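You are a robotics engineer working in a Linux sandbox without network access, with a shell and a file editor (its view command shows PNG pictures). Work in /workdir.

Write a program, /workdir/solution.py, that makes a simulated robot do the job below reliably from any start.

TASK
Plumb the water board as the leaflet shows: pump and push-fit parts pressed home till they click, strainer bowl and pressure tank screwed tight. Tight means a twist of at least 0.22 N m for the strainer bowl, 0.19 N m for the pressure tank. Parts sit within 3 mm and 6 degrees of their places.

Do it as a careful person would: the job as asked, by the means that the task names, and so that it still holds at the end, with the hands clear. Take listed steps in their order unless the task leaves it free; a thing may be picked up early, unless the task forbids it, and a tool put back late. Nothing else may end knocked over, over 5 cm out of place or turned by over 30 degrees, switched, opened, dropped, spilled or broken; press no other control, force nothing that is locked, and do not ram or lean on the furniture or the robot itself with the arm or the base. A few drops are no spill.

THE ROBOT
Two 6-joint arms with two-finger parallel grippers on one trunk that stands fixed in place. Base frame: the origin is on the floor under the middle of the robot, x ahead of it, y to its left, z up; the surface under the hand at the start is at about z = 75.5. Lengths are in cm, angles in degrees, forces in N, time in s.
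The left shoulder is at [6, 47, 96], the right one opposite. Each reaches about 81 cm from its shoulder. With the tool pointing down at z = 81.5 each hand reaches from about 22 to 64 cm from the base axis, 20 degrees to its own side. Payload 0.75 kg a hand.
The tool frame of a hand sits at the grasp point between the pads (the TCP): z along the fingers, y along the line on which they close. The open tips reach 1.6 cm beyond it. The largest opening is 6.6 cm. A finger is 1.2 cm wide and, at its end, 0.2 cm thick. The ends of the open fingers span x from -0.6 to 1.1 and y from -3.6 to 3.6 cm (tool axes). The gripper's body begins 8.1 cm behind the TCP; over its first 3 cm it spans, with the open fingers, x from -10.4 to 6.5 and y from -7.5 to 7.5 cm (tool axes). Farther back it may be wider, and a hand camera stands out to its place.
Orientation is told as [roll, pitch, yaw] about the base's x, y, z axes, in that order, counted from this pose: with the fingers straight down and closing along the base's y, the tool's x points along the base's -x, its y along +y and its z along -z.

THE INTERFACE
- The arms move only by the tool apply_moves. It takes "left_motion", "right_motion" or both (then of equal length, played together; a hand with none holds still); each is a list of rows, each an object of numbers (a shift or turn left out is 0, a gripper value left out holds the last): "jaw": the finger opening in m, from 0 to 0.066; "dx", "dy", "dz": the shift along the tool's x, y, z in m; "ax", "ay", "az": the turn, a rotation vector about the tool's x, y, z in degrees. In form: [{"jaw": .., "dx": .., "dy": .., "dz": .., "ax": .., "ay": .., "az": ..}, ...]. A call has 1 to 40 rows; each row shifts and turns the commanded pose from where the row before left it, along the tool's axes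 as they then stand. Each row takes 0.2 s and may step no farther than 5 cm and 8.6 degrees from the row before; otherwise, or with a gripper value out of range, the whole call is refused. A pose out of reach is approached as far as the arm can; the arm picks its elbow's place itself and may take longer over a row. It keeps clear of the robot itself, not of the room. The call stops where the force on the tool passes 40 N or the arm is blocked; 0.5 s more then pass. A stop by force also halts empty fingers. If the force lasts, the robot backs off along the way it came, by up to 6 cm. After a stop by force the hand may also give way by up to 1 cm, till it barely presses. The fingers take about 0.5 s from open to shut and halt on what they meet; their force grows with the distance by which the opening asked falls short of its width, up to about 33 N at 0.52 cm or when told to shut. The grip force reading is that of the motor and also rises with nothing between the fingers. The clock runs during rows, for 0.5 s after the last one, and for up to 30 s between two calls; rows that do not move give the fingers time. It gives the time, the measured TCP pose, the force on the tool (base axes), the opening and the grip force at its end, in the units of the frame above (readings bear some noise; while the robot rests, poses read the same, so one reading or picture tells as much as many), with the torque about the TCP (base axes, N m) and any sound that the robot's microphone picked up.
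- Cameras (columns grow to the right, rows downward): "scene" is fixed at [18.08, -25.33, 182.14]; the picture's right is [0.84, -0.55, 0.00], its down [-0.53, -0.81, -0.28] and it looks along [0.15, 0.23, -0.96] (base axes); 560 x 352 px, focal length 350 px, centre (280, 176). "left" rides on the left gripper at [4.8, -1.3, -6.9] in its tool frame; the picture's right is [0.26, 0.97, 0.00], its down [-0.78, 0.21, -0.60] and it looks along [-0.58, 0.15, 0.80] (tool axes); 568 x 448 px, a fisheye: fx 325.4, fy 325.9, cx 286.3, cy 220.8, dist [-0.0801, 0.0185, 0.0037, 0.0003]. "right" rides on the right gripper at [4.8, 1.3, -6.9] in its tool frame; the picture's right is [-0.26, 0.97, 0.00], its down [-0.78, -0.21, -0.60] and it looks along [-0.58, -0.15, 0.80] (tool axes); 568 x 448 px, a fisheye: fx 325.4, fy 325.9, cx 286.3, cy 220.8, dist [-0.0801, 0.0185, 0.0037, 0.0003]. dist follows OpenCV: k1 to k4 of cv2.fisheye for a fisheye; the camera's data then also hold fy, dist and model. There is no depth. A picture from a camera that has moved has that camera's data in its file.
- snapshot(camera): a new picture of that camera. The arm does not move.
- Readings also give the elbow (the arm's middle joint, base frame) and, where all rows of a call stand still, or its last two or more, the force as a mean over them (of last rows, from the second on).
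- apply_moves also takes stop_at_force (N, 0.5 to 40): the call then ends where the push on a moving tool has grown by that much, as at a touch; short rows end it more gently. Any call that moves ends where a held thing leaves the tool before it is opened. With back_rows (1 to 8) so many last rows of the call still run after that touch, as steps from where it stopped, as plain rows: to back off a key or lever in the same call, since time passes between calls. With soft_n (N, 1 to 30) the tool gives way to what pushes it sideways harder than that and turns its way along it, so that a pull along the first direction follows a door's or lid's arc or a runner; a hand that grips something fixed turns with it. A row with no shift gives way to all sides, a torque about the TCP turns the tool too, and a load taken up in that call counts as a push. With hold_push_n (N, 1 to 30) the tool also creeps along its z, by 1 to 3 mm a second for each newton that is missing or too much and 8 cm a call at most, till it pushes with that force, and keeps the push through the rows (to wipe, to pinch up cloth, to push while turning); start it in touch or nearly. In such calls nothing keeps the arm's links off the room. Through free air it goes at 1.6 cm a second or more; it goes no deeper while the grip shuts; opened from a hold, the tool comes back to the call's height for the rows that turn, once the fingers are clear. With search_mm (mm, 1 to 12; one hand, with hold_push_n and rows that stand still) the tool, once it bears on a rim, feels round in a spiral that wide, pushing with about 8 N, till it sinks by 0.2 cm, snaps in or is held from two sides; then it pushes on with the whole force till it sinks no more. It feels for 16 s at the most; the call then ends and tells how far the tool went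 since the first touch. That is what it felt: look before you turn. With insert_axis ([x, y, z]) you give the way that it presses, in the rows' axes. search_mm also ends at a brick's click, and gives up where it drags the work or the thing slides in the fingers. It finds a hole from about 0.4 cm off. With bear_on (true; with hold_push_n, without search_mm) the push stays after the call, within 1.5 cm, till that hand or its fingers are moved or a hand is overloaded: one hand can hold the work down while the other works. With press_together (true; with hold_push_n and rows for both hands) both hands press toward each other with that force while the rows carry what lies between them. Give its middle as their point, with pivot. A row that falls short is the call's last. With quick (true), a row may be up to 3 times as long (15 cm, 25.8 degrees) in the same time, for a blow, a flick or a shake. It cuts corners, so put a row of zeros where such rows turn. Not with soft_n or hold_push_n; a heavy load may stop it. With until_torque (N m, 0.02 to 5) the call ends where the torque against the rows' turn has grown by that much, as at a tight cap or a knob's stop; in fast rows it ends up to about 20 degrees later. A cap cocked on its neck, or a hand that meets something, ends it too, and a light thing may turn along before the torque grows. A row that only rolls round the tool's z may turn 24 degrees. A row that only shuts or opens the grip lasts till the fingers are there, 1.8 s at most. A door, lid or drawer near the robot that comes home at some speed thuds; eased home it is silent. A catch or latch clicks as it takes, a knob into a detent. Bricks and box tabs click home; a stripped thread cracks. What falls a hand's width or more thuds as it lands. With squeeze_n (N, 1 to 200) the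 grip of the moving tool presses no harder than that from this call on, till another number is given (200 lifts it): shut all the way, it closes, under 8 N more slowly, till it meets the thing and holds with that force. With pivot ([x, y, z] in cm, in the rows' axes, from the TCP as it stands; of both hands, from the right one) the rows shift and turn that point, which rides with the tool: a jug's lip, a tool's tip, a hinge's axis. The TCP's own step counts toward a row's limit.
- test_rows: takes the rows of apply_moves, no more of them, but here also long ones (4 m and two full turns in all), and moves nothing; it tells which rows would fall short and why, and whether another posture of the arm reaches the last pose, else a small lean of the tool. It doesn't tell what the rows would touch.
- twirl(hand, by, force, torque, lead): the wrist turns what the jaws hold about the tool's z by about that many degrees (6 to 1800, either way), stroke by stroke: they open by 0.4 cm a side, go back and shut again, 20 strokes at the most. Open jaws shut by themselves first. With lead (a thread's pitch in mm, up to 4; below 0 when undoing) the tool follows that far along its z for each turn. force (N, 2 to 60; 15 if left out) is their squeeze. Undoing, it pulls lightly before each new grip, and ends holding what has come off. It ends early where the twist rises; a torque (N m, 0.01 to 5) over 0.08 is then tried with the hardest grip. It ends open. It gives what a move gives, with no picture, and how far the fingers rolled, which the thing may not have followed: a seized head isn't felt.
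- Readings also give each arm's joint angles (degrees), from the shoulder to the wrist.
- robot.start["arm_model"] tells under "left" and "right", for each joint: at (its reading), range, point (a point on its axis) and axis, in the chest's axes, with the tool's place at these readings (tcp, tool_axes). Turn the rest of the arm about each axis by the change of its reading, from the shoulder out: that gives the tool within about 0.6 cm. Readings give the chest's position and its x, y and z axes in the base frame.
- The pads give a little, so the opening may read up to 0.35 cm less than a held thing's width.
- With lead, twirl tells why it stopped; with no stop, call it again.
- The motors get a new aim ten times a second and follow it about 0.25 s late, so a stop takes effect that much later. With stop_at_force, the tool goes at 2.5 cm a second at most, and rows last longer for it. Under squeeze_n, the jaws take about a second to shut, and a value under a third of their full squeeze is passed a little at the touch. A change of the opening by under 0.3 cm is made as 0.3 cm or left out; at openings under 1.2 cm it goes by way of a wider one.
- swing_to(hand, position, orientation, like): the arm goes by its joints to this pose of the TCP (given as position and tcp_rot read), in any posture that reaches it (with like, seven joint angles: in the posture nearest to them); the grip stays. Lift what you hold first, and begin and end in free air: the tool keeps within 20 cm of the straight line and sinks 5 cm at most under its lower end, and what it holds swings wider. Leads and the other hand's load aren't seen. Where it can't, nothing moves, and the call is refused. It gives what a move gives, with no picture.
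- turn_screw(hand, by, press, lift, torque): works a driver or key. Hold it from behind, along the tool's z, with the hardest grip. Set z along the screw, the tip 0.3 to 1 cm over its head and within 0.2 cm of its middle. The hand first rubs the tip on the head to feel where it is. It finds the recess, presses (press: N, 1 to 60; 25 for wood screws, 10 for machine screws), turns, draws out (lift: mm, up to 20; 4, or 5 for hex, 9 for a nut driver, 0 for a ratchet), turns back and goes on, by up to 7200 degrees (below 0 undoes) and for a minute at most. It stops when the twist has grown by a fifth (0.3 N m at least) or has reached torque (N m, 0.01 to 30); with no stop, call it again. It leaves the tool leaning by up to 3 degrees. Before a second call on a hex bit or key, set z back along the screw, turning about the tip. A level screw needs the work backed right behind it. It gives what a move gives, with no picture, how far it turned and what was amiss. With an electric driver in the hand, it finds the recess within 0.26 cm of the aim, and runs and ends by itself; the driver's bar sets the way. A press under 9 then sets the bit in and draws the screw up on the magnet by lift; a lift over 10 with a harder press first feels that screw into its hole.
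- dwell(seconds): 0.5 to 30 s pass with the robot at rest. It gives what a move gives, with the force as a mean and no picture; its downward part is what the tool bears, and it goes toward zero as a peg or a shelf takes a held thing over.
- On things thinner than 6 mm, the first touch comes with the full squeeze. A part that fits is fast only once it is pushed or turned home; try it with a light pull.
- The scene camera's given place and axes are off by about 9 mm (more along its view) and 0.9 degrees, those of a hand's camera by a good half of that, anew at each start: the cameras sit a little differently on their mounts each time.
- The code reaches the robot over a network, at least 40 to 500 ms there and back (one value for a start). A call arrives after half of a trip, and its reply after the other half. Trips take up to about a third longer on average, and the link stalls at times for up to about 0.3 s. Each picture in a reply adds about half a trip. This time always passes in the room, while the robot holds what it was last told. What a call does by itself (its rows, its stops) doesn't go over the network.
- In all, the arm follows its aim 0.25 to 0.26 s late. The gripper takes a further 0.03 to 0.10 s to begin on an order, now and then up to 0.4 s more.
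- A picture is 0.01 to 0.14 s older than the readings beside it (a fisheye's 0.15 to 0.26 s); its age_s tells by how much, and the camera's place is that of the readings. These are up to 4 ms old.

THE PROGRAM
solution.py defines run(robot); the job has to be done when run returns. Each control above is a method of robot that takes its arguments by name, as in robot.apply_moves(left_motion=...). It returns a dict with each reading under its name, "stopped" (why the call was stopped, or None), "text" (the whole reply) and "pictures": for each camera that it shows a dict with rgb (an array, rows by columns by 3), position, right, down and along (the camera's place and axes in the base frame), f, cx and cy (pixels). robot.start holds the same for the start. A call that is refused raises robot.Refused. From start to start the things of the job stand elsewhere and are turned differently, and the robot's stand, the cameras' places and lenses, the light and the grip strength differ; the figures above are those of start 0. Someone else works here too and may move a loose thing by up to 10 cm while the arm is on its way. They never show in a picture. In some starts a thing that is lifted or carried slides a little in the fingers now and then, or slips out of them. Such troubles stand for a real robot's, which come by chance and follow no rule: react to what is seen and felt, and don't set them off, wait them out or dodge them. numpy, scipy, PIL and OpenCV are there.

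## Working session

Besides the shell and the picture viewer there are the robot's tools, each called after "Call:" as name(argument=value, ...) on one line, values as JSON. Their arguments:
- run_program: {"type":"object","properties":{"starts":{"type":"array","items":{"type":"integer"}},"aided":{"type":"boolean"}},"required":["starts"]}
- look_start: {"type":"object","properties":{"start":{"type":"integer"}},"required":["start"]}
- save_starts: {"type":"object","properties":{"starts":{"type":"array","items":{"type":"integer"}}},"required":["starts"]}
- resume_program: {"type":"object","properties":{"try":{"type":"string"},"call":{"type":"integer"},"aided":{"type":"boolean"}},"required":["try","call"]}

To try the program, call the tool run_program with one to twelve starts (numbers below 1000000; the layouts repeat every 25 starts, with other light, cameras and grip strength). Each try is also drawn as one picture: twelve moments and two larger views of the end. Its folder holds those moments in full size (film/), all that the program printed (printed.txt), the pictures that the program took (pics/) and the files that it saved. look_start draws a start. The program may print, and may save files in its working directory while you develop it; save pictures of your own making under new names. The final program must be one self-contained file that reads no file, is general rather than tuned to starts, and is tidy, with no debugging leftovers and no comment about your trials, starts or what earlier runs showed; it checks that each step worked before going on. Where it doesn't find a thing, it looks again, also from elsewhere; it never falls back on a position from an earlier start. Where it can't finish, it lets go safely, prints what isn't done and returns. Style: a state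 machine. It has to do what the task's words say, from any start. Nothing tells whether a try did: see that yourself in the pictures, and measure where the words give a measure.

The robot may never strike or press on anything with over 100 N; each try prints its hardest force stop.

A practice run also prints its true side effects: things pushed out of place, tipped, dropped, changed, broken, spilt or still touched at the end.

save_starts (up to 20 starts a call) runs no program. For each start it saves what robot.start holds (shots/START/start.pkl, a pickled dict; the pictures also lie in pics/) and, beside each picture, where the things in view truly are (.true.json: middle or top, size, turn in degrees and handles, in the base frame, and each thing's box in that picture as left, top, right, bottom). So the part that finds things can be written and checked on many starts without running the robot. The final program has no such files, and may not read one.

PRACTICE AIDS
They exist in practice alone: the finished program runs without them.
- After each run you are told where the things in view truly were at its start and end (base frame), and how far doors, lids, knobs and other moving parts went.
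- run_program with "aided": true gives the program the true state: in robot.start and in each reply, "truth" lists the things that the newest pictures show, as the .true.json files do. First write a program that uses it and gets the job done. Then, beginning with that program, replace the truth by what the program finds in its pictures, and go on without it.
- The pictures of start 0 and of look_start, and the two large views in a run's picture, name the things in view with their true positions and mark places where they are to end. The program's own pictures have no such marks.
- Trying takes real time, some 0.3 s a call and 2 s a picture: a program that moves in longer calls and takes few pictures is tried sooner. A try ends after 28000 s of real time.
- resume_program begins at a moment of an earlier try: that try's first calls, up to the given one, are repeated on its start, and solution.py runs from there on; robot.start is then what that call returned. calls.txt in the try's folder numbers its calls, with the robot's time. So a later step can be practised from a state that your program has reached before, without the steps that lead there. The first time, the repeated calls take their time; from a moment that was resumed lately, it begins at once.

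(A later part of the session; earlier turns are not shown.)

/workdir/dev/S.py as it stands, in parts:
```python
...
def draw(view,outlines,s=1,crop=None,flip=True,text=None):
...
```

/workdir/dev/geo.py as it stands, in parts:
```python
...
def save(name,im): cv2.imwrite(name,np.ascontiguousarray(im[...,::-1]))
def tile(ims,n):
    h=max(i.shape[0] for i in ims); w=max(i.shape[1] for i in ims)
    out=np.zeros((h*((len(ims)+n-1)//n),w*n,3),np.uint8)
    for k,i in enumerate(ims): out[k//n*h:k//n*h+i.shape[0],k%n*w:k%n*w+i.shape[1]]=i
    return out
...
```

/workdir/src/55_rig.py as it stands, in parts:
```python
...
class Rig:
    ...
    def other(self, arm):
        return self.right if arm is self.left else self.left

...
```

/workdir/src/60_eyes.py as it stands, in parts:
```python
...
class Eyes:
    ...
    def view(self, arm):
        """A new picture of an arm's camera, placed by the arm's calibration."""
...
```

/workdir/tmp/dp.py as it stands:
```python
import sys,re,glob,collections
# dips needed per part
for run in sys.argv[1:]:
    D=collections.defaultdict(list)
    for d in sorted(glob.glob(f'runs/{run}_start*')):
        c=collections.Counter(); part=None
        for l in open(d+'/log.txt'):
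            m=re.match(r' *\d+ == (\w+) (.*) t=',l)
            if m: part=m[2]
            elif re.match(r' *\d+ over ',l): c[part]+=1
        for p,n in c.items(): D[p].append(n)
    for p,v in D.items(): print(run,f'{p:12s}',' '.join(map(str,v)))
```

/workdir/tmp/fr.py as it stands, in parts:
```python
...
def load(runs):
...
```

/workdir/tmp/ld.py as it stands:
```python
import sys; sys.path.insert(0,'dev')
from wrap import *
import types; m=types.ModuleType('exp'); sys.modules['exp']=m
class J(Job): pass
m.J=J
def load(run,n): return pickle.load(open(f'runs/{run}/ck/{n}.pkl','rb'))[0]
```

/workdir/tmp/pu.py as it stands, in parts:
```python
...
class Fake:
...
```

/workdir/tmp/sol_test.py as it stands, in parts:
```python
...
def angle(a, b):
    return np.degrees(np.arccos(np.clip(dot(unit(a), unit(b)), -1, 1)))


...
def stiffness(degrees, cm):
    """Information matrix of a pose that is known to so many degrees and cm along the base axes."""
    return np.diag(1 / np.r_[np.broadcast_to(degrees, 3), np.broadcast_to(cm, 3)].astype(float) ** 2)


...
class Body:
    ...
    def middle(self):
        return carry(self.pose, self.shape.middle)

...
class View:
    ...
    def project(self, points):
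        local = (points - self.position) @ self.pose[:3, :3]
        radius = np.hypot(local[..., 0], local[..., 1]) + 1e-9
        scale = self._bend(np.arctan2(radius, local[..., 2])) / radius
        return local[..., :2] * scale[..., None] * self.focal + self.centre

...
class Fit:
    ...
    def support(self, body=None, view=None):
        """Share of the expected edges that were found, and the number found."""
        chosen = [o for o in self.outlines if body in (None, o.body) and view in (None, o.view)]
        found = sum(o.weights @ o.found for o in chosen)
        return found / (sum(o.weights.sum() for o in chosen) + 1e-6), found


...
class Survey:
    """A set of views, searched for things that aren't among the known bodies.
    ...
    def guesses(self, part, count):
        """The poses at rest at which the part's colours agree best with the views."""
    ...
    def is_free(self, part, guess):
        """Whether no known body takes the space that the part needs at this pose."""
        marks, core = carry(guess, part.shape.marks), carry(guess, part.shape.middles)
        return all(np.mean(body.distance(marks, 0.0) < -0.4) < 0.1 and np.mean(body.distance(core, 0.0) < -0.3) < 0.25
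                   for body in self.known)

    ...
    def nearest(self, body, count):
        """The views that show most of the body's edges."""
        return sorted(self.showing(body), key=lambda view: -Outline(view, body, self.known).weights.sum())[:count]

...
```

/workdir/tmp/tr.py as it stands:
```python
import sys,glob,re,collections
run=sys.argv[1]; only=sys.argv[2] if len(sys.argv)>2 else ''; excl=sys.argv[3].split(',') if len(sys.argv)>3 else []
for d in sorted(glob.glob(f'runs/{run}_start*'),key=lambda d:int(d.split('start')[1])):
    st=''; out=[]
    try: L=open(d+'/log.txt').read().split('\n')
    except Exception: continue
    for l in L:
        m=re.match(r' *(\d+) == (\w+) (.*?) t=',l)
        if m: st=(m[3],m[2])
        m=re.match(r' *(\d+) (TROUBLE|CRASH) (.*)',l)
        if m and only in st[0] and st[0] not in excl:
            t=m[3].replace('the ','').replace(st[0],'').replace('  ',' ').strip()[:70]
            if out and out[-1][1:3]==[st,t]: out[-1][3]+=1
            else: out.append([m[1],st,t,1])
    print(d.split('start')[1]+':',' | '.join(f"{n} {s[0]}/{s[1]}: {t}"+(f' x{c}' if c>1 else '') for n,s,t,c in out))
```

Call:
run_program(starts=[300,301,302,303,304,305,306,307,308,309,321,323], aided=true)

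```text
start 300: the program ran to its end; ended at 1379 s after 721 calls; force stops 0; side effects: none; picture: runs/051_start300/film.png
truly, at the start (base frame, cm): sealing ring middle [38.0, 33.0, 77.2], turned -90.0 degrees; strainer screen middle [46.2, 22.2, 76.0], turned -139.0 degrees; water pump middle [32.1, -33.2, 77.2], turned -70.0 degrees; strainer bowl middle [31.0, 36.5, 78.6], turned -90.0 degrees; long link pipe middle [49.1, -37.1, 77.0], turned -83.0 degrees; short link pipe middle [57.7, -31.5, 77.0], turned -83.0 degrees; pressure tank middle [64.8, -24.3, 76.8], turned -35.0 degrees; pressure gauge middle [39.3, 47.3, 76.4], turned -74.0 degrees; blanking stop middle [53.1, 48.1, 74.9], turned 56.0 degrees; riser pipe middle [46.0, 27.3, 77.5], turned -90.0 degrees; riser pipe middle [46.0, 37.7, 77.5], turned -90.0 degrees; riser pipe middle [46.0, 32.5, 77.5], turned -90.0 degrees; blue-handled stop valve middle [53.3, 32.5, 79.0], turned -90.0 degrees; red-handled stop valve middle [53.3, 27.3, 79.0], turned -90.0 degrees; green-handled stop valve middle [53.3, 37.7, 79.0], turned -90.0 degrees; parts board middle [42.5, 32.5, 75.9], turned -90.0 degrees
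truly, at the end (base frame, cm): sealing ring middle [36.0, 16.1, 78.0], turned -151.0 degrees; strainer screen middle [36.0, 16.1, 80.2], turned -97.0 degrees; water pump middle [38.5, -3.3, 78.7], turned -90.0 degrees; strainer bowl middle [36.0, 16.0, 80.6], turned -161.0 degrees; long link pipe middle [34.0, 5.5, 80.5], turned 90.0 degrees; short link pipe middle [46.8, 1.0, 80.5], turned -90.0 degrees; pressure tank middle [50.5, -11.5, 85.3], turned -159.0 degrees; pressure gauge middle [50.5, -4.2, 80.3], turned 31.0 degrees; blanking stop middle [50.5, -17.8, 79.6], turned 51.0 degrees; riser pipe middle [50.5, 17.0, 81.0], turned -97.0 degrees; riser pipe middle [50.5, 11.8, 81.0], turned -110.0 degrees; riser pipe middle [50.5, 6.6, 81.0], turned -19.0 degrees; blue-handled stop valve middle [49.8, 17.0, 85.2], turned -89.0 degrees; red-handled stop valve middle [49.8, 11.8, 85.2], turned -90.0 degrees; green-handled stop valve middle [49.8, 6.6, 85.2], turned -94.0 degrees; parts board middle [42.5, 32.5, 75.9], turned -90.0 degrees

start 301: the program ran to its end; ended at 1448 s after 780 calls; force stops 0; side effects: none; picture: runs/051_start301/film.png
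truly, at the start (base frame, cm): sealing ring middle [45.2, 32.1, 77.2], turned -92.0 degrees; strainer screen middle [61.6, 47.6, 76.0], turned -117.0 degrees; water pump middle [40.6, -39.6, 77.2], turned -79.0 degrees; strainer bowl middle [38.3, 35.8, 78.6], turned -92.0 degrees; long link pipe middle [59.6, -35.8, 77.0], turned -78.0 degrees; short link pipe middle [60.8, -22.6, 76.6], turned 81.0 degrees; pressure tank middle [36.9, -25.3, 76.8], turned 93.0 degrees; pressure gauge middle [76.3, 28.2, 76.4], turned -20.0 degrees; blanking stop middle [71.5, 40.7, 74.9], turned 19.0 degrees; riser pipe middle [53.4, 36.6, 77.5], turned -92.0 degrees; riser pipe middle [53.2, 31.4, 77.5], turned -92.0 degrees; blue-handled stop valve middle [60.5, 31.2, 79.0], turned -92.0 degrees; red-handled stop valve middle [60.4, 26.0, 79.0], turned -92.0 degrees; green-handled stop valve middle [60.7, 36.4, 79.0], turned -92.0 degrees; parts board middle [49.7, 31.5, 75.9], turned -92.0 degrees
truly, at the end (base frame, cm): sealing ring middle [45.9, 16.0, 78.0], turned -145.0 degrees; strainer screen middle [46.0, 16.0, 80.2], turned -156.0 degrees; water pump middle [48.5, -3.3, 78.7], turned -90.0 degrees; strainer bowl middle [46.0, 16.0, 80.6], turned -163.0 degrees; long link pipe middle [44.0, 5.5, 80.5], turned -90.0 degrees; short link pipe middle [56.7, 1.0, 80.5], turned 90.0 degrees; pressure tank middle [60.5, -11.5, 85.3], turned -111.0 degrees; pressure gauge middle [60.5, -4.2, 80.3], turned -21.0 degrees; blanking stop middle [60.5, -17.8, 79.6], turned 139.0 degrees; riser pipe middle [60.5, 17.0, 81.0], turned -95.0 degrees; riser pipe middle [60.5, 11.8, 81.0], turned -47.0 degrees; riser pipe middle [60.5, 6.6, 81.0], turned -44.0 degrees; blue-handled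 stop valve middle [59.8, 17.0, 85.2], turned -90.0 degrees; red-handled stop valve middle [59.8, 11.8, 85.2], turned -89.0 degrees; green-handled stop valve middle [59.8, 6.6, 85.2], turned -90.0 degrees; parts board middle [49.7, 31.5, 75.9], turned -92.0 degrees

start 302: the program ran to its end; ended at 1370 s after 792 calls; force stops 1, the hardest at 40 N; side effects: none; picture: runs/051_start302/film.png
truly, at the start (base frame, cm): sealing ring middle [49.8, 26.8, 77.2], turned -88.0 degrees; strainer screen middle [35.5, 21.0, 76.0], turned -95.0 degrees; water pump middle [40.6, -38.9, 77.2], turned 177.0 degrees; strainer bowl middle [42.7, 30.1, 78.6], turned -88.0 degrees; long link pipe middle [56.9, -35.2, 77.0], turned -88.0 degrees; short link pipe middle [70.7, -12.4, 75.0], turned 162.0 degrees; pressure tank middle [67.0, -38.9, 81.9], turned -88.0 degrees; pressure gauge middle [51.1, 40.4, 76.4], turned -55.0 degrees; blanking stop middle [35.8, 7.3, 74.9], turned -165.0 degrees; riser pipe middle [58.0, 21.4, 77.5], turned -88.0 degrees; riser pipe middle [57.6, 31.8, 77.5], turned -88.0 degrees; riser pipe middle [57.8, 26.6, 77.5], turned -88.0 degrees; blue-handled stop valve middle [65.1, 26.8, 79.0], turned -88.0 degrees; red-handled stop valve middle [65.3, 21.6, 79.0], turned -88.0 degrees; green-handled stop valve middle [65.0, 32.0, 79.0], turned -88.0 degrees; parts board middle [54.3, 26.5, 75.9], turned -88.0 degrees
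truly, at the end (base frame, cm): sealing ring middle [46.1, 11.0, 78.0], turned -180.0 degrees; strainer screen middle [45.9, 11.0, 80.2], turned -139.0 degrees; water pump middle [48.5, -8.3, 78.7], turned -90.0 degrees; strainer bowl middle [46.0, 11.0, 80.6], turned -148.0 degrees; long link pipe middle [44.0, 0.5, 80.5], turned -90.0 degrees; short link pipe middle [56.7, -4.0, 80.5], turned -90.0 degrees; pressure tank middle [60.5, -16.5, 85.3], turned -33.0 degrees; pressure gauge middle [60.5, -9.2, 80.3], turned -176.0 degrees; blanking stop middle [60.5, -22.8, 79.6], turned 137.0 degrees; riser pipe middle [60.5, 12.0, 81.0], turned -54.0 degrees; riser pipe middle [60.5, 6.8, 81.0], turned -48.0 degrees; riser pipe middle [60.5, 1.6, 81.0], turned -44.0 degrees; blue-handled stop valve middle [59.8, 12.0, 85.2], turned -90.0 degrees; red-handled stop valve middle [59.8, 6.8, 85.2], turned -90.0 degrees; green-handled stop valve middle [59.8, 1.6, 85.2], turned -90.0 degrees; parts board middle [54.4, 26.4, 75.9], turned -88.0 degrees

start 303: the program ran to its end; ended at 1366 s after 835 calls; force stops 0; side effects: none; picture: runs/051_start303/film.png
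truly, at the start (base frame, cm): sealing ring middle [43.0, 18.0, 77.2], turned -90.0 degrees; strainer screen middle [66.3, 6.9, 76.0], turned 105.0 degrees; water pump middle [35.4, -49.7, 77.2], turned -98.0 degrees; strainer bowl middle [36.0, 21.5, 78.6], turned -90.0 degrees; long link pipe middle [32.2, -33.4, 75.0], turned -97.0 degrees; short link pipe middle [57.7, -43.0, 77.0], turned -90.0 degrees; pressure tank middle [62.5, -36.8, 77.3], turned -49.0 degrees; pressure gauge middle [31.1, -4.1, 76.4], turned -75.0 degrees; blanking stop middle [50.0, 28.6, 74.9], turned 7.0 degrees; riser pipe middle [51.0, 12.3, 77.5], turned -90.0 degrees; riser pipe middle [51.0, 22.7, 77.5], turned -90.0 degrees; riser pipe middle [51.0, 17.5, 77.5], turned -90.0 degrees; blue-handled stop valve middle [58.3, 17.5, 79.0], turned -90.0 degrees; red-handled stop valve middle [58.3, 12.3, 79.0], turned -90.0 degrees; green-handled stop valve middle [58.3, 22.7, 79.0], turned -90.0 degrees; parts board middle [47.5, 17.5, 75.9], turned -90.0 degrees
truly, at the end (base frame, cm): sealing ring middle [41.0, 1.1, 78.0], turned 121.0 degrees; strainer screen middle [40.9, 1.0, 80.2], turned 150.0 degrees; water pump middle [43.5, -18.3, 78.7], turned -90.0 degrees; strainer bowl middle [41.0, 1.0, 80.6], turned -128.0 degrees; long link pipe middle [39.0, -9.5, 80.5], turned -90.0 degrees; short link pipe middle [51.7, -14.0, 80.5], turned -90.0 degrees; pressure tank middle [55.5, -26.5, 85.3], turned -161.0 degrees; pressure gauge middle [55.5, -19.2, 80.3], turned 59.0 degrees; blanking stop middle [55.5, -32.8, 79.6], turned 54.0 degrees; riser pipe middle [55.5, 2.0, 81.0], turned -138.0 degrees; riser pipe middle [55.5, -3.2, 81.0], turned -173.0 degrees; riser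 pipe middle [55.5, -8.4, 81.0], turned -158.0 degrees; blue-handled stop valve middle [54.8, 2.0, 85.2], turned -89.0 degrees; red-handled stop valve middle [54.8, -3.2, 85.2], turned -92.0 degrees; green-handled stop valve middle [54.8, -8.4, 85.2], turned -93.0 degrees; parts board middle [54.5, -47.5, 75.1], turned -90.0 degrees

start 304: the program ran to its end; ended at 1330 s after 745 calls; force stops 2, the hardest at 40 N; side effects: none; picture: runs/051_start304/film.png
truly, at the start (base frame, cm): sealing ring middle [42.4, 32.2, 77.2], turned -89.0 degrees; strainer screen middle [64.5, 4.2, 76.0], turned -15.0 degrees; water pump middle [37.1, -30.5, 77.2], turned -87.0 degrees; strainer bowl middle [35.3, 35.6, 78.6], turned -89.0 degrees; long link pipe middle [66.3, -15.8, 75.0], turned -113.0 degrees; short link pipe middle [70.7, -28.7, 75.0], turned 1.0 degrees; pressure tank middle [58.5, -36.5, 81.9], turned -90.0 degrees; pressure gauge middle [46.0, 46.4, 76.4], turned 160.0 degrees; blanking stop middle [64.0, 17.5, 74.9], turned 59.0 degrees; riser pipe middle [50.5, 26.7, 77.5], turned -89.0 degrees; riser pipe middle [50.3, 37.1, 77.5], turned -89.0 degrees; riser pipe middle [50.4, 31.9, 77.5], turned -89.0 degrees; blue-handled stop valve middle [57.7, 32.0, 79.0], turned -89.0 degrees; red-handled stop valve middle [57.8, 26.8, 79.0], turned -89.0 degrees; green-handled stop valve middle [57.7, 37.2, 79.0], turned -89.0 degrees; parts board middle [46.9, 31.8, 75.9], turned -89.0 degrees
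truly, at the end (base frame, cm): sealing ring middle [41.0, 15.9, 78.0], turned -145.0 degrees; strainer screen middle [41.0, 16.0, 80.2], turned 52.0 degrees; water pump middle [43.5, -3.3, 78.7], turned -90.0 degrees; strainer bowl middle [41.0, 16.0, 80.6], turned -168.0 degrees; long link pipe middle [39.0, 5.5, 80.5], turned -90.0 degrees; short link pipe middle [51.8, 1.0, 80.5], turned 91.0 degrees; pressure tank middle [55.5, -11.5, 85.3], turned -73.0 degrees; pressure gauge middle [55.5, -4.2, 80.3], turned -143.0 degrees; blanking stop middle [55.5, -17.8, 79.6], turned 4.0 degrees; riser pipe middle [55.5, 17.0, 81.0], turned -92.0 degrees; riser pipe middle [55.5, 11.8, 81.0], turned -33.0 degrees; riser pipe middle [55.5, 6.6, 81.0], turned -32.0 degrees; blue-handled stop valve middle [54.8, 17.0, 85.2], turned -89.0 degrees; red-handled stop valve middle [54.8, 11.8, 85.2], turned -88.0 degrees; green-handled stop valve middle [54.8, 6.6, 85.2], turned -89.0 degrees; parts board middle [46.9, 31.8, 75.9], turned -89.0 degrees

start 305: the program ran to its end; ended at 1576 s after 810 calls; force stops 0; side effects: none; picture: runs/051_start305/film.png
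truly, at the start (base frame, cm): sealing ring middle [43.4, 18.9, 77.2], turned -93.0 degrees; strainer screen middle [64.5, 12.2, 76.0], turned -63.0 degrees; water pump middle [35.1, -50.3, 77.2], turned -85.0 degrees; strainer bowl middle [36.6, 22.8, 78.6], turned -93.0 degrees; long link pipe middle [32.1, -27.3, 75.0], turned 83.0 degrees; short link pipe middle [67.4, -47.5, 76.6], turned 174.0 degrees; pressure tank middle [70.2, -31.8, 76.8], turned -5.0 degrees; pressure gauge middle [67.8, 34.7, 76.4], turned -159.0 degrees; blanking stop middle [33.8, 4.2, 74.9], turned 124.0 degrees; riser pipe middle [51.1, 12.8, 77.5], turned -93.0 degrees; riser pipe middle [51.7, 23.2, 77.5], turned -93.0 degrees; riser pipe middle [51.4, 18.0, 77.5], turned -93.0 degrees; blue-handled stop valve middle [58.7, 17.6, 79.0], turned -93.0 degrees; red-handled stop valve middle [58.4, 12.4, 79.0], turned -93.0 degrees; green-handled stop valve middle [59.0, 22.8, 79.0], turned -93.0 degrees; parts board middle [47.9, 18.2, 75.9], turned -93.0 degrees
truly, at the end (base frame, cm): sealing ring middle [41.1, 0.9, 78.0], turned 137.0 degrees; strainer screen middle [41.0, 0.9, 80.2], turned -19.0 degrees; water pump middle [43.5, -18.3, 78.7], turned -90.0 degrees; strainer bowl middle [41.0, 1.0, 80.6], turned -140.0 degrees; long link pipe middle [39.0, -9.5, 80.5], turned 90.0 degrees; short link pipe middle [51.7, -14.0, 80.5], turned -90.0 degrees; pressure tank middle [55.5, -26.5, 85.3], turned 1.0 degrees; pressure gauge middle [55.5, -19.2, 80.3], turned 18.0 degrees; blanking stop middle [55.5, -32.8, 79.6], turned -84.0 degrees; riser pipe middle [55.5, 2.0, 81.0], turned -165.0 degrees; riser pipe middle [55.5, -3.2, 81.0], turned -178.0 degrees; riser pipe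 middle [55.5, -8.4, 81.0], turned -160.0 degrees; blue-handled stop valve middle [54.8, 2.0, 85.2], turned -89.0 degrees; red-handled stop valve middle [54.8, -3.2, 85.2], turned -93.0 degrees; green-handled stop valve middle [54.8, -8.4, 85.2], turned -91.0 degrees; parts board middle [54.1, -45.9, 75.1], turned -93.0 degrees

start 306: the program ran to its end; ended at 1326 s after 840 calls; force stops 9, the hardest at 54 N; side effects: none; picture: runs/051_start306/film.png
truly, at the start (base frame, cm): sealing ring middle [43.5, 43.8, 77.2], turned -93.0 degrees; strainer screen middle [27.5, 59.1, 76.0], turned -27.0 degrees; water pump middle [33.4, -21.1, 77.2], turned 96.0 degrees; strainer bowl middle [36.7, 47.6, 78.6], turned -93.0 degrees; long link pipe middle [49.5, -23.7, 77.0], turned -99.0 degrees; short link pipe middle [57.3, -13.3, 76.6], turned -114.0 degrees; pressure tank middle [58.8, -29.3, 81.9], turned -99.0 degrees; pressure gauge middle [59.5, 25.1, 76.4], turned 101.0 degrees; blanking stop middle [28.9, 23.4, 74.9], turned -123.0 degrees; riser pipe middle [51.2, 37.7, 77.5], turned -93.0 degrees; riser pipe middle [51.7, 48.1, 77.5], turned -93.0 degrees; riser pipe middle [51.5, 42.9, 77.5], turned -93.0 degrees; blue-handled stop valve middle [58.8, 42.6, 79.0], turned -93.0 degrees; red-handled stop valve middle [58.6, 37.4, 79.0], turned -93.0 degrees; green-handled stop valve middle [59.1, 47.8, 79.0], turned -93.0 degrees; parts board middle [48.0, 43.1, 75.9], turned -93.0 degrees
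truly, at the end (base frame, cm): strainer screen middle [36.0, 26.1, 80.2], turned -89.0 degrees; water pump middle [38.5, 6.7, 78.7], turned -90.0 degrees; strainer bowl middle [36.0, 26.0, 80.6], turned -132.0 degrees; long link pipe middle [34.0, 15.5, 80.5], turned -90.0 degrees; short link pipe middle [46.7, 11.0, 80.5], turned -90.0 degrees; pressure tank middle [50.5, -1.5, 85.3], turned -93.0 degrees; pressure gauge middle [50.5, 5.8, 80.3], turned 67.0 degrees; blanking stop middle [50.5, -7.8, 79.6], turned -64.0 degrees; riser pipe middle [50.5, 27.0, 81.0], turned -110.0 degrees; riser pipe middle [50.5, 21.8, 81.0], turned -130.0 degrees; riser pipe middle [50.5, 16.6, 81.0], turned -143.0 degrees; blue-handled stop valve middle [49.8, 27.0, 85.2], turned -89.0 degrees; red-handled stop valve middle [49.8, 21.8, 85.2], turned -90.0 degrees; green-handled stop valve middle [49.8, 16.6, 85.2], turned -90.0 degrees; parts board middle [47.6, 43.2, 75.9], turned -93.0 degrees; trim glue can middle [33.2, -82.0, 105.9], turned -79.0 degrees

start 307: the program ran to its end; ended at 1435 s after 790 calls; force stops 2, the hardest at 40 N; side effects: none; picture: runs/051_start307/film.png
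truly, at the start (base frame, cm): sealing ring middle [48.5, 46.2, 77.2], turned -93.0 degrees; strainer screen middle [56.4, 32.8, 76.0], turned 60.0 degrees; water pump middle [40.3, -27.4, 77.2], turned -88.0 degrees; strainer bowl middle [41.7, 50.0, 78.6], turned -93.0 degrees; long link pipe middle [55.3, -23.4, 77.0], turned -92.0 degrees; short link pipe middle [69.1, -13.0, 76.6], turned -100.0 degrees; pressure tank middle [74.9, -20.8, 76.8], turned 147.0 degrees; pressure gauge middle [76.1, 34.3, 76.4], turned -94.0 degrees; blanking stop middle [33.3, 46.3, 74.9], turned -67.0 degrees; riser pipe middle [56.2, 40.1, 77.5], turned -93.0 degrees; riser pipe middle [56.7, 50.5, 77.5], turned -93.0 degrees; riser pipe middle [56.5, 45.3, 77.5], turned -93.0 degrees; blue-handled stop valve middle [63.8, 44.9, 79.0], turned -93.0 degrees; red-handled stop valve middle [63.5, 39.7, 79.0], turned -93.0 degrees; green-handled stop valve middle [64.1, 50.1, 79.0], turned -93.0 degrees; parts board middle [53.0, 45.4, 75.9], turned -93.0 degrees
truly, at the end (base frame, cm): sealing ring middle [46.0, 26.0, 78.0], turned -115.0 degrees; strainer screen middle [46.0, 26.0, 80.2], turned 120.0 degrees; water pump middle [48.5, 6.7, 78.7], turned -90.0 degrees; strainer bowl middle [46.0, 26.0, 80.6], turned -177.0 degrees; long link pipe middle [44.0, 15.5, 80.5], turned -90.0 degrees; short link pipe middle [56.7, 11.0, 80.5], turned 90.0 degrees; pressure tank middle [60.5, -1.5, 85.3], turned 141.0 degrees; pressure gauge middle [60.5, 5.8, 80.3], turned -144.0 degrees; blanking stop middle [60.5, -7.8, 79.6], turned -65.0 degrees; riser pipe middle [60.5, 27.0, 81.0], turned -108.0 degrees; riser pipe middle [60.5, 21.8, 81.0], turned -124.0 degrees; riser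 pipe middle [60.5, 16.6, 81.0], turned 161.0 degrees; blue-handled stop valve middle [59.8, 27.0, 85.2], turned -89.0 degrees; red-handled stop valve middle [59.8, 21.8, 85.2], turned -89.0 degrees; green-handled stop valve middle [59.8, 16.6, 85.2], turned -90.0 degrees; parts board middle [53.0, 45.4, 75.9], turned -93.0 degrees

start 308: the program ran to its end; ended at 1511 s after 814 calls; force stops 0; side effects: none; picture: runs/051_start308/film.png
truly, at the start (base frame, cm): sealing ring middle [39.6, 32.6, 77.2], turned -90.0 degrees; strainer screen middle [65.4, 12.4, 76.0], turned -143.0 degrees; water pump middle [35.0, -34.7, 77.2], turned 85.0 degrees; strainer bowl middle [32.6, 36.1, 78.6], turned -90.0 degrees; long link pipe middle [48.4, -31.6, 77.0], turned -84.0 degrees; short link pipe middle [57.1, -26.2, 77.0], turned -84.0 degrees; pressure tank middle [71.6, -28.8, 76.8], turned 38.0 degrees; pressure gauge middle [66.7, 25.7, 76.4], turned 122.0 degrees; blanking stop middle [50.9, 47.2, 74.9], turned 67.0 degrees; riser pipe middle [47.6, 26.9, 77.5], turned -90.0 degrees; riser pipe middle [47.6, 37.3, 77.5], turned -90.0 degrees; riser pipe middle [47.6, 32.1, 77.5], turned -90.0 degrees; blue-handled stop valve middle [54.9, 32.1, 79.0], turned -90.0 degrees; red-handled stop valve middle [54.9, 26.9, 79.0], turned -90.0 degrees; green-handled stop valve middle [54.9, 37.3, 79.0], turned -90.0 degrees; parts board middle [44.1, 32.1, 75.9], turned -90.0 degrees
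truly, at the end (base frame, cm): sealing ring middle [41.0, 16.0, 78.0], turned -125.0 degrees; strainer screen middle [41.0, 16.0, 80.2], turned -75.0 degrees; water pump middle [43.5, -3.3, 78.7], turned -90.0 degrees; strainer bowl middle [41.0, 16.0, 80.6], turned -170.0 degrees; long link pipe middle [39.0, 5.5, 80.5], turned 90.0 degrees; short link pipe middle [51.7, 1.0, 80.5], turned -90.0 degrees; pressure tank middle [55.5, -11.5, 85.3], turned 125.0 degrees; pressure gauge middle [55.5, -4.2, 80.3], turned 116.0 degrees; blanking stop middle [55.5, -17.8, 79.6], turned 30.0 degrees; riser pipe middle [55.5, 17.0, 81.0], turned -93.0 degrees; riser pipe middle [55.5, 11.8, 81.0], turned 156.0 degrees; riser pipe middle [55.5, 6.6, 81.0], turned 147.0 degrees; blue-handled stop valve middle [54.8, 17.0, 85.2], turned -89.0 degrees; red-handled stop valve middle [54.8, 11.8, 85.2], turned -89.0 degrees; green-handled stop valve middle [54.8, 6.6, 85.2], turned -90.0 degrees; parts board middle [43.9, 32.2, 75.9], turned -90.0 degrees

start 309: the program ran to its end; ended at 1632 s after 874 calls; force stops 0; side effects: none; picture: runs/051_start309/film.png
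truly, at the start (base frame, cm): sealing ring middle [43.0, 33.0, 77.2], turned -90.0 degrees; strainer screen middle [30.8, 14.9, 76.0], turned 67.0 degrees; water pump middle [34.3, -36.2, 77.2], turned -79.0 degrees; strainer bowl middle [36.0, 36.5, 78.6], turned -90.0 degrees; long link pipe middle [65.8, -18.8, 75.0], turned -117.0 degrees; short link pipe middle [53.4, -22.3, 76.6], turned -103.0 degrees; pressure tank middle [74.7, -30.7, 76.8], turned -146.0 degrees; pressure gauge middle [44.7, 21.4, 76.4], turned -17.0 degrees; blanking stop middle [45.6, 44.4, 74.9], turned -124.0 degrees; riser pipe middle [51.0, 27.3, 77.5], turned -90.0 degrees; riser pipe middle [51.0, 37.7, 77.5], turned -90.0 degrees; riser pipe middle [51.0, 32.5, 77.5], turned -90.0 degrees; blue-handled stop valve middle [58.3, 32.5, 79.0], turned -90.0 degrees; red-handled stop valve middle [58.3, 27.3, 79.0], turned -90.0 degrees; green-handled stop valve middle [58.3, 37.7, 79.0], turned -90.0 degrees; parts board middle [47.5, 32.5, 75.9], turned -90.0 degrees
truly, at the end (base frame, cm): sealing ring middle [41.0, 16.1, 78.0], turned -151.0 degrees; strainer screen middle [41.0, 16.0, 80.2], turned 75.0 degrees; water pump middle [43.5, -3.3, 78.7], turned -90.0 degrees; strainer bowl middle [41.0, 16.0, 80.6], turned 136.0 degrees; long link pipe middle [39.0, 5.5, 80.5], turned -90.0 degrees; short link pipe middle [51.7, 1.0, 80.5], turned -90.0 degrees; pressure tank middle [55.5, -11.5, 85.3], turned 6.0 degrees; pressure gauge middle [55.5, -4.2, 80.3], turned 39.0 degrees; blanking stop middle [55.5, -17.8, 79.6], turned -145.0 degrees; riser pipe middle [55.5, 17.0, 81.0], turned -95.0 degrees; riser pipe middle [55.5, 11.8, 81.0], turned -118.0 degrees; riser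 pipe middle [55.5, 6.6, 81.0], turned -49.0 degrees; blue-handled stop valve middle [54.8, 17.0, 85.2], turned -90.0 degrees; red-handled stop valve middle [54.8, 11.8, 85.2], turned -91.0 degrees; green-handled stop valve middle [54.8, 6.6, 85.2], turned -89.0 degrees; parts board middle [47.5, 32.5, 75.9], turned -90.0 degrees

start 321: the program ran to its end; ended at 1744 s after 976 calls; force stops 1, the hardest at 40 N; side effects: none; picture: runs/051_start321/film.png
truly, at the start (base frame, cm): sealing ring middle [41.4, 17.8, 77.2], turned -85.0 degrees; strainer screen middle [70.8, -19.1, 76.0], turned 80.0 degrees; water pump middle [36.5, -48.3, 77.2], turned -90.0 degrees; strainer bowl middle [34.2, 20.7, 78.6], turned -85.0 degrees; long link pipe middle [51.0, -51.8, 77.0], turned -80.0 degrees; short link pipe middle [59.3, -45.8, 77.0], turned -80.0 degrees; pressure tank middle [71.1, -36.4, 76.8], turned 151.0 degrees; pressure gauge middle [68.1, 6.9, 76.4], turned -28.0 degrees; blanking stop middle [60.8, 31.7, 74.9], turned 49.0 degrees; riser pipe middle [49.9, 12.8, 77.5], turned -85.0 degrees; riser pipe middle [49.0, 23.2, 77.5], turned -85.0 degrees; riser pipe middle [49.4, 18.0, 77.5], turned -85.0 degrees; blue-handled stop valve middle [56.8, 18.6, 79.0], turned -85.0 degrees; red-handled stop valve middle [57.2, 13.4, 79.0], turned -85.0 degrees; green-handled stop valve middle [56.3, 23.8, 79.0], turned -85.0 degrees; parts board middle [45.9, 17.7, 75.9], turned -85.0 degrees
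truly, at the end (base frame, cm): sealing ring middle [41.1, 0.9, 78.0], turned 144.0 degrees; strainer screen middle [41.0, 0.9, 80.2], turned -146.0 degrees; water pump middle [43.5, -18.3, 78.7], turned -90.0 degrees; strainer bowl middle [41.0, 1.0, 80.6], turned -134.0 degrees; long link pipe middle [39.0, -9.5, 80.5], turned 90.0 degrees; short link pipe middle [51.8, -14.0, 80.5], turned -90.0 degrees; pressure tank middle [55.5, -26.5, 85.3], turned 86.0 degrees; pressure gauge middle [55.5, -19.2, 80.3], turned 54.0 degrees; blanking stop middle [55.5, -32.8, 79.6], turned 41.0 degrees; riser pipe middle [55.5, 2.0, 81.0], turned -139.0 degrees; riser pipe middle [55.5, -3.2, 81.0], turned -171.0 degrees; riser pipe middle [55.5, -8.4, 81.0], turned -64.0 degrees; blue-handled stop valve middle [54.8, 2.0, 85.2], turned -89.0 degrees; red-handled stop valve middle [54.8, -3.2, 85.2], turned -92.0 degrees; green-handled stop valve middle [54.8, -8.4, 85.2], turned -92.0 degrees; parts board middle [56.8, -50.8, 75.1], turned -80.0 degrees

start 323: the program ran to its end; ended at 1596 s after 832 calls; force stops 2, the hardest at 40 N; side effects: none; picture: runs/051_start323/film.png
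truly, at the start (base frame, cm): sealing ring middle [48.0, 33.0, 77.2], turned -90.0 degrees; strainer screen middle [48.7, 44.8, 76.0], turned -31.0 degrees; water pump middle [37.8, -33.0, 77.2], turned 90.0 degrees; strainer bowl middle [41.0, 36.5, 78.6], turned -90.0 degrees; long link pipe middle [52.5, -34.4, 77.0], turned -87.0 degrees; short link pipe middle [69.2, -18.5, 75.0], turned 147.0 degrees; pressure tank middle [62.7, -37.8, 81.9], turned -87.0 degrees; pressure gauge middle [41.4, 50.2, 76.4], turned 175.0 degrees; blanking stop middle [57.4, 22.1, 74.9], turned -141.0 degrees; riser pipe middle [56.0, 27.3, 77.5], turned -90.0 degrees; riser pipe middle [56.0, 37.7, 77.5], turned -90.0 degrees; riser pipe middle [56.0, 32.5, 77.5], turned -90.0 degrees; blue-handled stop valve middle [63.3, 32.5, 79.0], turned -90.0 degrees; red-handled stop valve middle [63.3, 27.3, 79.0], turned -90.0 degrees; green-handled stop valve middle [63.3, 37.7, 79.0], turned -90.0 degrees; parts board middle [52.5, 32.5, 75.9], turned -90.0 degrees
truly, at the end (base frame, cm): sealing ring middle [45.9, 16.0, 78.0], turned -140.0 degrees; strainer screen middle [46.0, 16.0, 80.2], turned -144.0 degrees; water pump middle [48.5, -3.3, 78.7], turned -90.0 degrees; strainer bowl middle [46.0, 16.0, 80.6], turned -155.0 degrees; long link pipe middle [44.0, 5.5, 80.5], turned -90.0 degrees; short link pipe middle [56.7, 1.0, 80.5], turned 90.0 degrees; pressure tank middle [60.5, -11.5, 85.3], turned -84.0 degrees; pressure gauge middle [60.5, -4.2, 80.3], turned -8.0 degrees; blanking stop middle [60.5, -17.8, 79.6], turned 96.0 degrees; riser pipe middle [60.5, 17.0, 81.0], turned -96.0 degrees; riser pipe middle [60.5, 11.8, 81.0], turned -171.0 degrees; riser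 pipe middle [60.5, 6.6, 81.0], turned -33.0 degrees; blue-handled stop valve middle [59.8, 17.0, 85.2], turned -90.0 degrees; red-handled stop valve middle [59.8, 11.8, 85.2], turned -90.0 degrees; green-handled stop valve middle [59.8, 6.6, 85.2], turned -89.0 degrees; parts board middle [52.5, 32.7, 75.9], turned -91.0 degrees
```

```bash
cd /workdir; python3 tmp/tr.py 051 | cut -c1-190; python3 tmp/dp.py 051; for s in 302 304 306 307 321 323; do grep -n "halted" runs/051_start$s/log.txt | awk -v s=$s '{printf "%s:%s ", s, $2}'; done
```

```text
300: 
301: 
302: 44 pump/pick: is not in its place
303: 
304: 
305: 130 screen/align: left arm stopped in row 6 (left hand): held thing left tool; commanded | 156 screen/pick: fingers met something at
306: 164 bowl/pick: is not in its place | 292 short link/press: did not click | 359 tank/pick: is not in its place
307: 
308: 
309: 521 gauge/pick: has not been seen | 702 green valve/pick: has not been seen
321: 303 screen/dip: does not go in | 385 bowl/start_thread: left arm stopped in row 9 (left hand): force on tool passed its limit  | 692 gauge/pick: is not in its place
323: 69 pump/enter: right arm stopped in row 2 (right hand): force on tool passed its limi | 421 stop/pick: fingers met something at x4
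051 pump         1 1 1 1 2 1 1 1 1 1 1 1
051 screen       1 1 1 1 1 1 1 1 3 1 10 1
051 bowl         1 1 1 1 1 1 1 1 1 1 1 1
051 short link   1 1 1 1 1 1 1 2 1 1 1 1
051 long link    1 3 1 1 1 1 1 1 1 1 1 1
051 tank         1 1 2 3 1 2 1 1 1 1 1 1
051 stop         1 1 1 2 1 1 1 1 1 1 1 1
051 gauge        1 1 1 2 1 1 1 1 1 1 1 2
051 green riser  1 1 1 1 1 1 1 1 1 1 1 1
051 red riser    1 1 1 1 1 1 1 1 1 1 1 1
051 blue riser   1 1 1 1 1 1 1 1 1 1 1 1
051 green valve  2 1 1 1 1 1 1 1 1 1 1 1
051 red valve    1 1 1 1 1 1 2 1 1 2 1 1
051 blue valve   1 1 1 1 1 1 1 1 1 1 1 1
302:716 304:281 304:283 306:275 306:279 306:281 306:283 306:285 306:287 306:289 306:290 306:291 307:290 307:335 
```

```bash
cd /workdir && python3 tmp/w.py 051 306 255 330 'anchor|creep|sink|settle' | head -64; python3 tmp/w.py 051 304 270 286 'anchor|creep|sink|settle|spot|==' | head -20
```

```text
256 spot .56 n=153 ste=.6,-.8,-.7,-.0,.0,.0 pic=70 err=[.32 -.18 .09] tilt 1.5/0
256 spot .56 n=153 ste=.6,-.9,-.7,-.0,.0,.0 pic=71 err=[.32 -.18 .09] tilt 1.5/0
256 spot .56 n=153 ste=.6,-.8,-.7,-.0,.0,.0 pic=72 err=[.32 -.18 .09] tilt 1.5/0
262 over 1 h=2.05 [.04 .11] t-.1,.2 F4,4,3 Tz-.04 w=1.50
267 touch h=1.41 [.08 .22] t0.4,.5 F-3,-7,4 Tz-.12 w=1.50
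267 == enter short link
268 dipped h=.82 [.03 .18] t0.3,-.1 F15,24,1 Tz-.10 w=1.47
270 spot .71 n=127 ste=.5,-.7,-.1,.1,.0,-.0 pic=75 err=[.37 -.19 .08] tilt 1.2/1
270 seen h=.76 [-.01 .03] t1.0,-.6 F15,24,1 Tz-.10 w=1.47
270 == press short link
272 F9 h=.48 [-.05 .14] t0.3,-.1 F-7,-10,14 Tz0.08 w=1.47
273 F16 h=.45 [-.03 .16] t0.3,-.2 F9,15,24 Tz-.16 w=1.47
274 F22 h=.44 [-.07 .15] t0.3,.0 F-7,-9,26 Tz0.18 w=1.47
275 halted
275 F28 h=.45 [-.06 .19] t0.6,-.0 F6,9,-0 Tz-.17 w=1.47
276 F6 h=.49 [-.00 .27] t2.5,-.5 F15,24,5 Tz-.11 w=1.44
277 F27 h=.47 [-.02 .24] t2.6,-.1 F7,12,32 Tz-.20 w=1.44
278 F6 h=.32 [.00 .12] t-1.3,.3 F-6,-11,11 Tz-.14 w=1.44
279 halted
279 F27 h=.33 [.05 .11] t-1.2,.1 F6,8,2 Tz-.10 w=1.44
280 F6 h=.31 [-.00 .18] t0.1,1.5 F6,12,15 Tz-.09 w=1.44
281 halted
281 F27 h=.32 [-.04 .20] t0.5,2.0 F7,8,3 Tz-.15 w=1.40
282 F6 h=.47 [.14 .17] t1.1,-1.8 F16,25,2 Tz-.17 w=1.40
283 halted
283 F27 h=.46 [.18 .15] t1.2,-1.7 F6,10,-0 Tz-.15 w=1.40
284 F6 h=.35 [.05 .15] t1.4,1.1 F0,-1,12 Tz-.13 w=1.40
285 halted
285 F27 h=.36 [.06 .20] t1.7,1.2 F5,8,0 Tz-.18 w=1.36
286 F6 h=.40 [.18 .12] t-.7,-1.1 F-6,-11,11 Tz0.02 w=1.36
287 halted
287 F27 h=.41 [.22 .12] t-.6,-1.3 F6,10,1 Tz-.09 w=1.36
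288 F6 h=.34 [.15 .15] t0.2,-.1 F-6,-10,13 Tz0.03 w=1.36
289 halted
289 F35 h=.38 [.13 .15] t0.8,-.1 F1,1,1 Tz-.06 w=1.36
290 halted
290 F42 h=.41 [.08 .14] t1.1,.1 F-4,-6,-2 Tz-.01 w=1.36
291 halted
291 F50 h=.48 [.10 .13] t1.4,.2 F-4,-8,0 Tz-.03 w=1.36
292 TROUBLE short link did not click
292 == recover short link
293 == look_again short link
299 spot .68 n=177 ste=1.9,-2.0,.7,.0,.2,.0 pic=79 err=[.34 -.13 .03] tilt 3.7/3
301 == regrip short link
301 take left h(0, 0, 4.05) d1.16 u0 r0 at=[47.11 10.82 81.19] tilt=.00
305 spot .94 n=100 ste=.1,.3,.2,.0,-.0,-.1 pic=80 err=[.46 -.19 .09] tilt .3/0
307 spot .97 n=103 ste=-.1,.3,-.3,-.1,-.0,-.1 pic=81 err=[.39 -.22 .04] tilt .5/0
312 gripped miss=[.04 -.07 -.11 -.04 -.03 -.06] width=1.01 wanted=1.16 lean=14.11 tilt=13.79 q=39.9,38.0,79.3,3.3,49.6,39.2
312 == press short link
313 F9 h=.27 [.11 -.12] t-.1,-.1 F6,-3,18 Tz-.06 w=1.01
314 F16 h=.18 [.06 -.05] t0.2,-.2 F6,-4,19 Tz0.02 w=1.01 s=snap
315 == done short link
317 == choose short link
317 == pick long link
317 take right h(0, 0, 4.05) d1.16 u0 r0 at=[49.82 -23.93 77.46] tilt=.05
319 spot .78 n=63 ste=-.0,.1,-.2,-.1,-.0,-.0 pic=82 err=[.25 -.26 .08] tilt .2/0
321 spot .69 n=64 ste=.3,.1,.2,.0,.2,-.0 pic=83 err=[.29 -.11 .04] tilt .4/0
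327 gripped miss=[-.35 -.04 .15 .08 -.02 -.06] width=1.05 wanted=1.16 lean=41.03 tilt=41.26 q=15.0,33.7,107.5,74.5,34.5,-130.7
327 == lift long link
328 == inspect long link
329 spot .39 n=29 ste=.1,1.1,-.1,-.0,.0,-.1 pic=84 err=[.27 -.09 .00] tilt 1.2/1
329 spot .39 n=29 ste=.1,1.1,-.1,-.0,.0,-.1 pic=85 err=[.27 -.08 .00] tilt 1.2/1
329 way fix 4.68 lean=40.73 w=1.05
329 == align long link
270 over 1 h=2.03 [.00 -.08] t-.0,.2 F-7,7,1 Tz0.00 w=1.06
273 touch h=1.50 [-.03 .06] t0.4,.3 F-10,11,1 Tz-.03 w=1.06
274 dipped h=1.09 [-.03 .02] t0.1,.1 F5,-3,5 Tz-.03 w=1.06
276 seen h=1.05 [-.01 .01] t-.2,.1 F5,-3,5 Tz-.03 w=1.06
278 F9 h=.27 [-.09 .07] t0.2,.1 F-6,6,14 Tz-.11 w=1.04
279 F16 h=.24 [-.07 .06] t0.2,.1 F-3,3,22 Tz-.28 w=1.04
280 F22 h=.18 [-.05 .06] t0.1,.1 F-2,4,27 Tz-.22 w=1.04
281 halted
281 F28 h=.27 [-.01 .04] t-.1,.2 F-5,6,0 Tz-.02 w=1.06
282 F6 h=.22 [.03 .00] t1.7,.0 F-12,14,12 Tz-.04 w=1.06
283 halted
283 F27 h=.12 [.05 .09] t2.0,.2 F-7,9,0 Tz0.01 w=1.06 s=snap
286 take right h(0, 4.5, .7) d1.16 u1 r0.0 at=[66.38 -15.02 75.03] tilt=89.89
```

```bash
cd /workdir && grep -E "== (survey|locate)|located|TROUBLE| take " runs/051_start309/log.txt | sed -E 's/handle=.*at=/at=/; s/ t=.*//' | cut -c1-100 | head -40; cat tmp/us2.py | head -30; ls runs/051_start309/ck | sort -n | head -5
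```

```text
   0 == survey pump
  42 == survey pump
  83 take right at=[34.95 -36.07 77.33] tilt=0.17
 119 take left at=[43.75 33.14 77.28] tilt=0.06
 152 take left at=[31.40 15.17 76.03] tilt=0.01
 185 take left at=[36.71 36.67 78.95] tilt=0.10
 254 take right at=[54.16 -22.12 76.91] tilt=0.03
 299 take right at=[66.26 -18.46 75.03] tilt=89.89
 314 take left at=[35.05 0.67 103.14] tilt=23.26
 360 take right at=[75.42 -30.55 76.79] tilt=90.13
 380 take right at=[40.21 -43.85 76.79] tilt=90.00
 467 take left at=[46.47 44.81 74.90] tilt=90.00
 484 take right at=[36.20 -1.30 100.87] tilt=68.45
 521 TROUBLE the gauge has not been seen 
 522 == locate gauge
 522 == survey gauge
 562 take left at=[45.40 21.38 76.38] tilt=7.21
 601 take left at=[51.54 32.71 79.10] tilt=0.04
 638 take left at=[51.53 37.90 79.10] tilt=0.03
 668 take left at=[51.54 27.51 79.10] tilt=0.04
 702 TROUBLE the green valve has not been seen 
 705 == locate green valve
 705 == survey green valve
 745 take left at=[58.93 37.80 80.41] tilt=0.50
 779 take left at=[58.65 27.44 80.41] tilt=0.17
 838 take left at=[58.66 32.66 80.41] tilt=0.23
import sys; sys.path.insert(0,'tmp')
from us import *
run,s,name=sys.argv[1],int(sys.argv[2]),sys.argv[3]
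job,views=first_survey(run,s); p=[p for p in job.parts if p.name==name][0]
known=[b for b in job.rig.bodies if b is not p and b.pose is not None]; sv=Survey(views,known); ims=[]
t=[t for t in truth(s) if name.split()[-1].replace('stop','blank') in t['name']][0]; print(t['centre'],t['tilt'])
G=sv.guesses(p,4)[:2]+poses_from([t])[name]
for g in G:
    p.pose=g; vs=[copy.copy(v) for v in sv.nearest(p,4)]
    f=Fit(vs,[p],{p:stiffness((5,5,12),(.8,.8,.3))}|dict.fromkeys(vs,CAMERA),known,spreads=(8,4,2.5,1.5)); sh,c=f.support()
    print(g[:3,3],angle(g[:3,2],Z).round(),'->',p.middle,round(sh,2),round(c),round(sh*c/(c+5),2),sv.is_free(p,p.pose))
    row=[draw(v,f.outlines,3,crop=(v.project(p.middle),40)) for v in vs]; ims+=row+[row[0]*0]*(4-len(row))
save('tmp/a.png',tile(ims,4))
0.pkl
42.pkl
83.pkl
93.pkl
94.pkl
```

```bash
cd /workdir && cat tmp/us.py; cat tmp/us4.py
```

```text
"""offline replay of the first survey of an unaided run: us.py RUN start..."""
import sys; sys.path.insert(0,'tmp')
from bw import *
def first_survey(run,s):
    d=f'runs/{run}_start{s}'; F=Fake(d); F.start=start(s); job=Job(F); job.rig.robot=F
    pics=sorted(glob.glob(d+'/pics/*.png'),key=lambda f:int(os.path.basename(f).split('_')[0]))[3:]
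    views=[]; 
    sides=[f.split('_')[-1][:-4] for f in pics]; nr=sides.index('left'); nl=sides[nr:].index('right')
    def look_round():
        for f,side in list(zip(pics,sides))[:nr+min(nl,10)]:
            arm=getattr(job.rig,side); other=job.rig.other(arm)
            if side=='left': other.joints=HOME.copy()
            F.q=[f]; views.append(job.eyes.view(arm))
        return views
    job.look_round=look_round; job.survey(); job.pics=pics[len(views):]
    return job,views
def report(job,s):
    T=truth(s); out=[]
    for p in job.parts:
        ts=[t for t in T if p.name.split()[-1] in t['name'] and (p.name.split()[0] in t['name'] or 'riser' in p.name or ' ' not in p.name)]
        if p.name=='stop': ts=[t for t in ts if 'blank' in t['name']]
        if p.pose is None: out.append(f'{p.name}:NONE'); continue
        if not ts: continue
        e=min(norm(carry(p.pose,{'pump':(0,.45,0)}.get(p.name,(-.75*('valve' in p.name),0,0))+t['size'][2]/2*Z)-t['centre']) for t in ts)
        if e>.45 or p.leans: out.append(f"{p.name}:{e:.1f}{'L' if p.leans else ''} t{angle(p.pose[:3,2],Z):.0f}/{ts[0]['tilt']}")
    return out
if __name__=='__main__':
  for s in map(int,sys.argv[2:]):
    t=time.process_time(); job,views=first_survey(sys.argv[1],s); print(s,len(views),report(job,s),f'{time.process_time()-t:.0f}s',flush=True)
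import sys; sys.path.insert(0,'tmp')
from us import *
for s in map(int,sys.argv[1:]):
    job,views=pickle.load(open(f'tmp/sv/{s}.pkl','rb')); job.look_round=lambda:views; job.rounds=1; t=time.process_time()
    old={p.name:p.pose for p in job.parts}; job.survey()
    print(s,[(p.name,None if p.pose is None else round(norm(p.middle-carry(old[p.name],p.shape.middle)),1)) for p in job.parts if p.pose is None or norm(p.middle-carry(old[p.name],p.shape.middle))>.2],f'{time.process_time()-t:.0f}s',flush=True)
```

```bash
cd /workdir && cat > tmp/us5.py <<'E'
"""us5.py RUN_startS ck firstpic count part : replay a survey's search for a part"""
import sys; sys.path.insert(0,'tmp')
from pu import *
from geo import tile,save
def survey_views(job,d,first,count):
    job.rig.robot=Fake(); out=[]
    fs=[f for f in sorted(glob.glob(d+'/pics/*.png'),key=lambda f:int(f.split('/')[-1].split('_')[0])) if int(f.split('/')[-1].split('_')[0])>=first][:count]
    for f in fs:
        arm=getattr(job.rig,f[:-4].split('_')[-1]); job.rig.other(arm).joints=HOME.copy(); job.rig.robot.f=f[:-4]; out.append(job.eyes.view(arm))
    return out
if __name__=='__main__':
    run,ck,first,count,name=sys.argv[1:6]; job=load(run,int(ck)); p=[p for p in job.parts if p.name==name][0]
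    views=survey_views(job,'runs/'+run,int(first),int(count)); print(''.join(v.arm.side[0] for v in views))
    print([(b.name,b.middle.round(1)) for b in job.parts if b.pose is not None and not b.fitted])
    known=[b for b in job.rig.bodies if b is not p and b.pose is not None]; sv=Survey(views,known); ims=[]
    G=sv.guesses(p,4)[:2]+([eval(sys.argv[6])] if len(sys.argv)>6 else [])
    for g in G:
        p.pose=g; vs=[copy.copy(v) for v in sv.nearest(p,4)]
        f=Fit(vs,[p],{p:stiffness((5,5,12),(.8,.8,.3))}|dict.fromkeys(vs,CAMERA),known,spreads=(8,4,2.5,1.5)); sh,c=f.support()
        print(g[:3,3],angle(g[:3,2],Z).round(),'->',p.middle,round(sh,2),round(c),round(sh*c/(c+5),2),sv.is_free(p,p.pose))
        row=[draw(v,f.outlines,3,crop=(v.project(p.middle),40)) for v in vs]; ims+=row+[row[0]*0]*(4-len(row))
    save('tmp/a.png',tile(ims,4))
E
ls runs/051_start309/pics | grep png | sed 's/.png//' | sort -n | sed -n 1,46p | tr '\n' ' '; python3 tmp/us5.py 051_start309 42 1 19 gauge "shift(45.4,21.4,78.7)@turn(X,180)"
```

```text
000_left 000_right 000_scene 001_right 004_right 007_right 009_right 012_right 014_right 017_right 019_right 021_right 024_right 026_left 030_left 032_left 035_left 037_left 040_left 042_left 044_left 047_left 049_left 052_right 056_right 059_right 061_right 064_right 066_right 068_right 071_right 073_right 075_right 078_left 080_left 082_left 085_left 087_left 089_left 092_left 094_left 096_left 099_left 103_right 105_right 114_right rrrrrrrrrrlllllllll
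[('pump', array([ 34.9, -36.1,  77.3])), ('ring', array([43.8, 33.1, 77.3])), ('screen', array([31.5, 15.2, 76. ])), ('bowl', array([36.8, 36.6, 78.9])), ('short link', array([ 54.1, -22.2,  76.9])), ('long link', array([ 66.3, -18.4,  75. ])), ('tank', array([ 75.5, -30.5,  76.8])), ('stop', array([46.5, 44.8, 74.9])), ('gauge', array([45.3, 21.6, 76.4])), ('green riser', array([51.5, 32.7, 79.1])), ('red riser', array([51.5, 37.9, 79.1])), ('blue riser', array([51.6, 27.5, 79.1])), ('red valve', array([58.9, 27.4, 80.4]))]
[45.6 21.4 74. ] 0.0 -> [45.47 21.45 76.72] 0.49 57 0.45 True
[54.8 -4.  75.5] 0.0 -> [54.77 -3.87 77.63] 0.32 35 0.28 True
[45.4 21.4 78.7] 180.0 -> [46.42 19.48 76.33] 0.09 4 0.04 True
```

```bash
cd /workdir && python3 tmp/us5.py 051_start309 42 1 19 "green valve" "homes(p,*job.stands)[0]" | tail -3
```

```text
[59.75 38.05 76.17] 0.0 -> [59.04 37.79 79.83] 0.37 87 0.35 True
[59.55 37.55 76.17] 0.0 -> [58.95 37.83 79.98] 0.37 87 0.35 True
[59.33 37.9  76.27] 0.0 -> [58.97 37.8  79.95] 0.36 85 0.34 True
```

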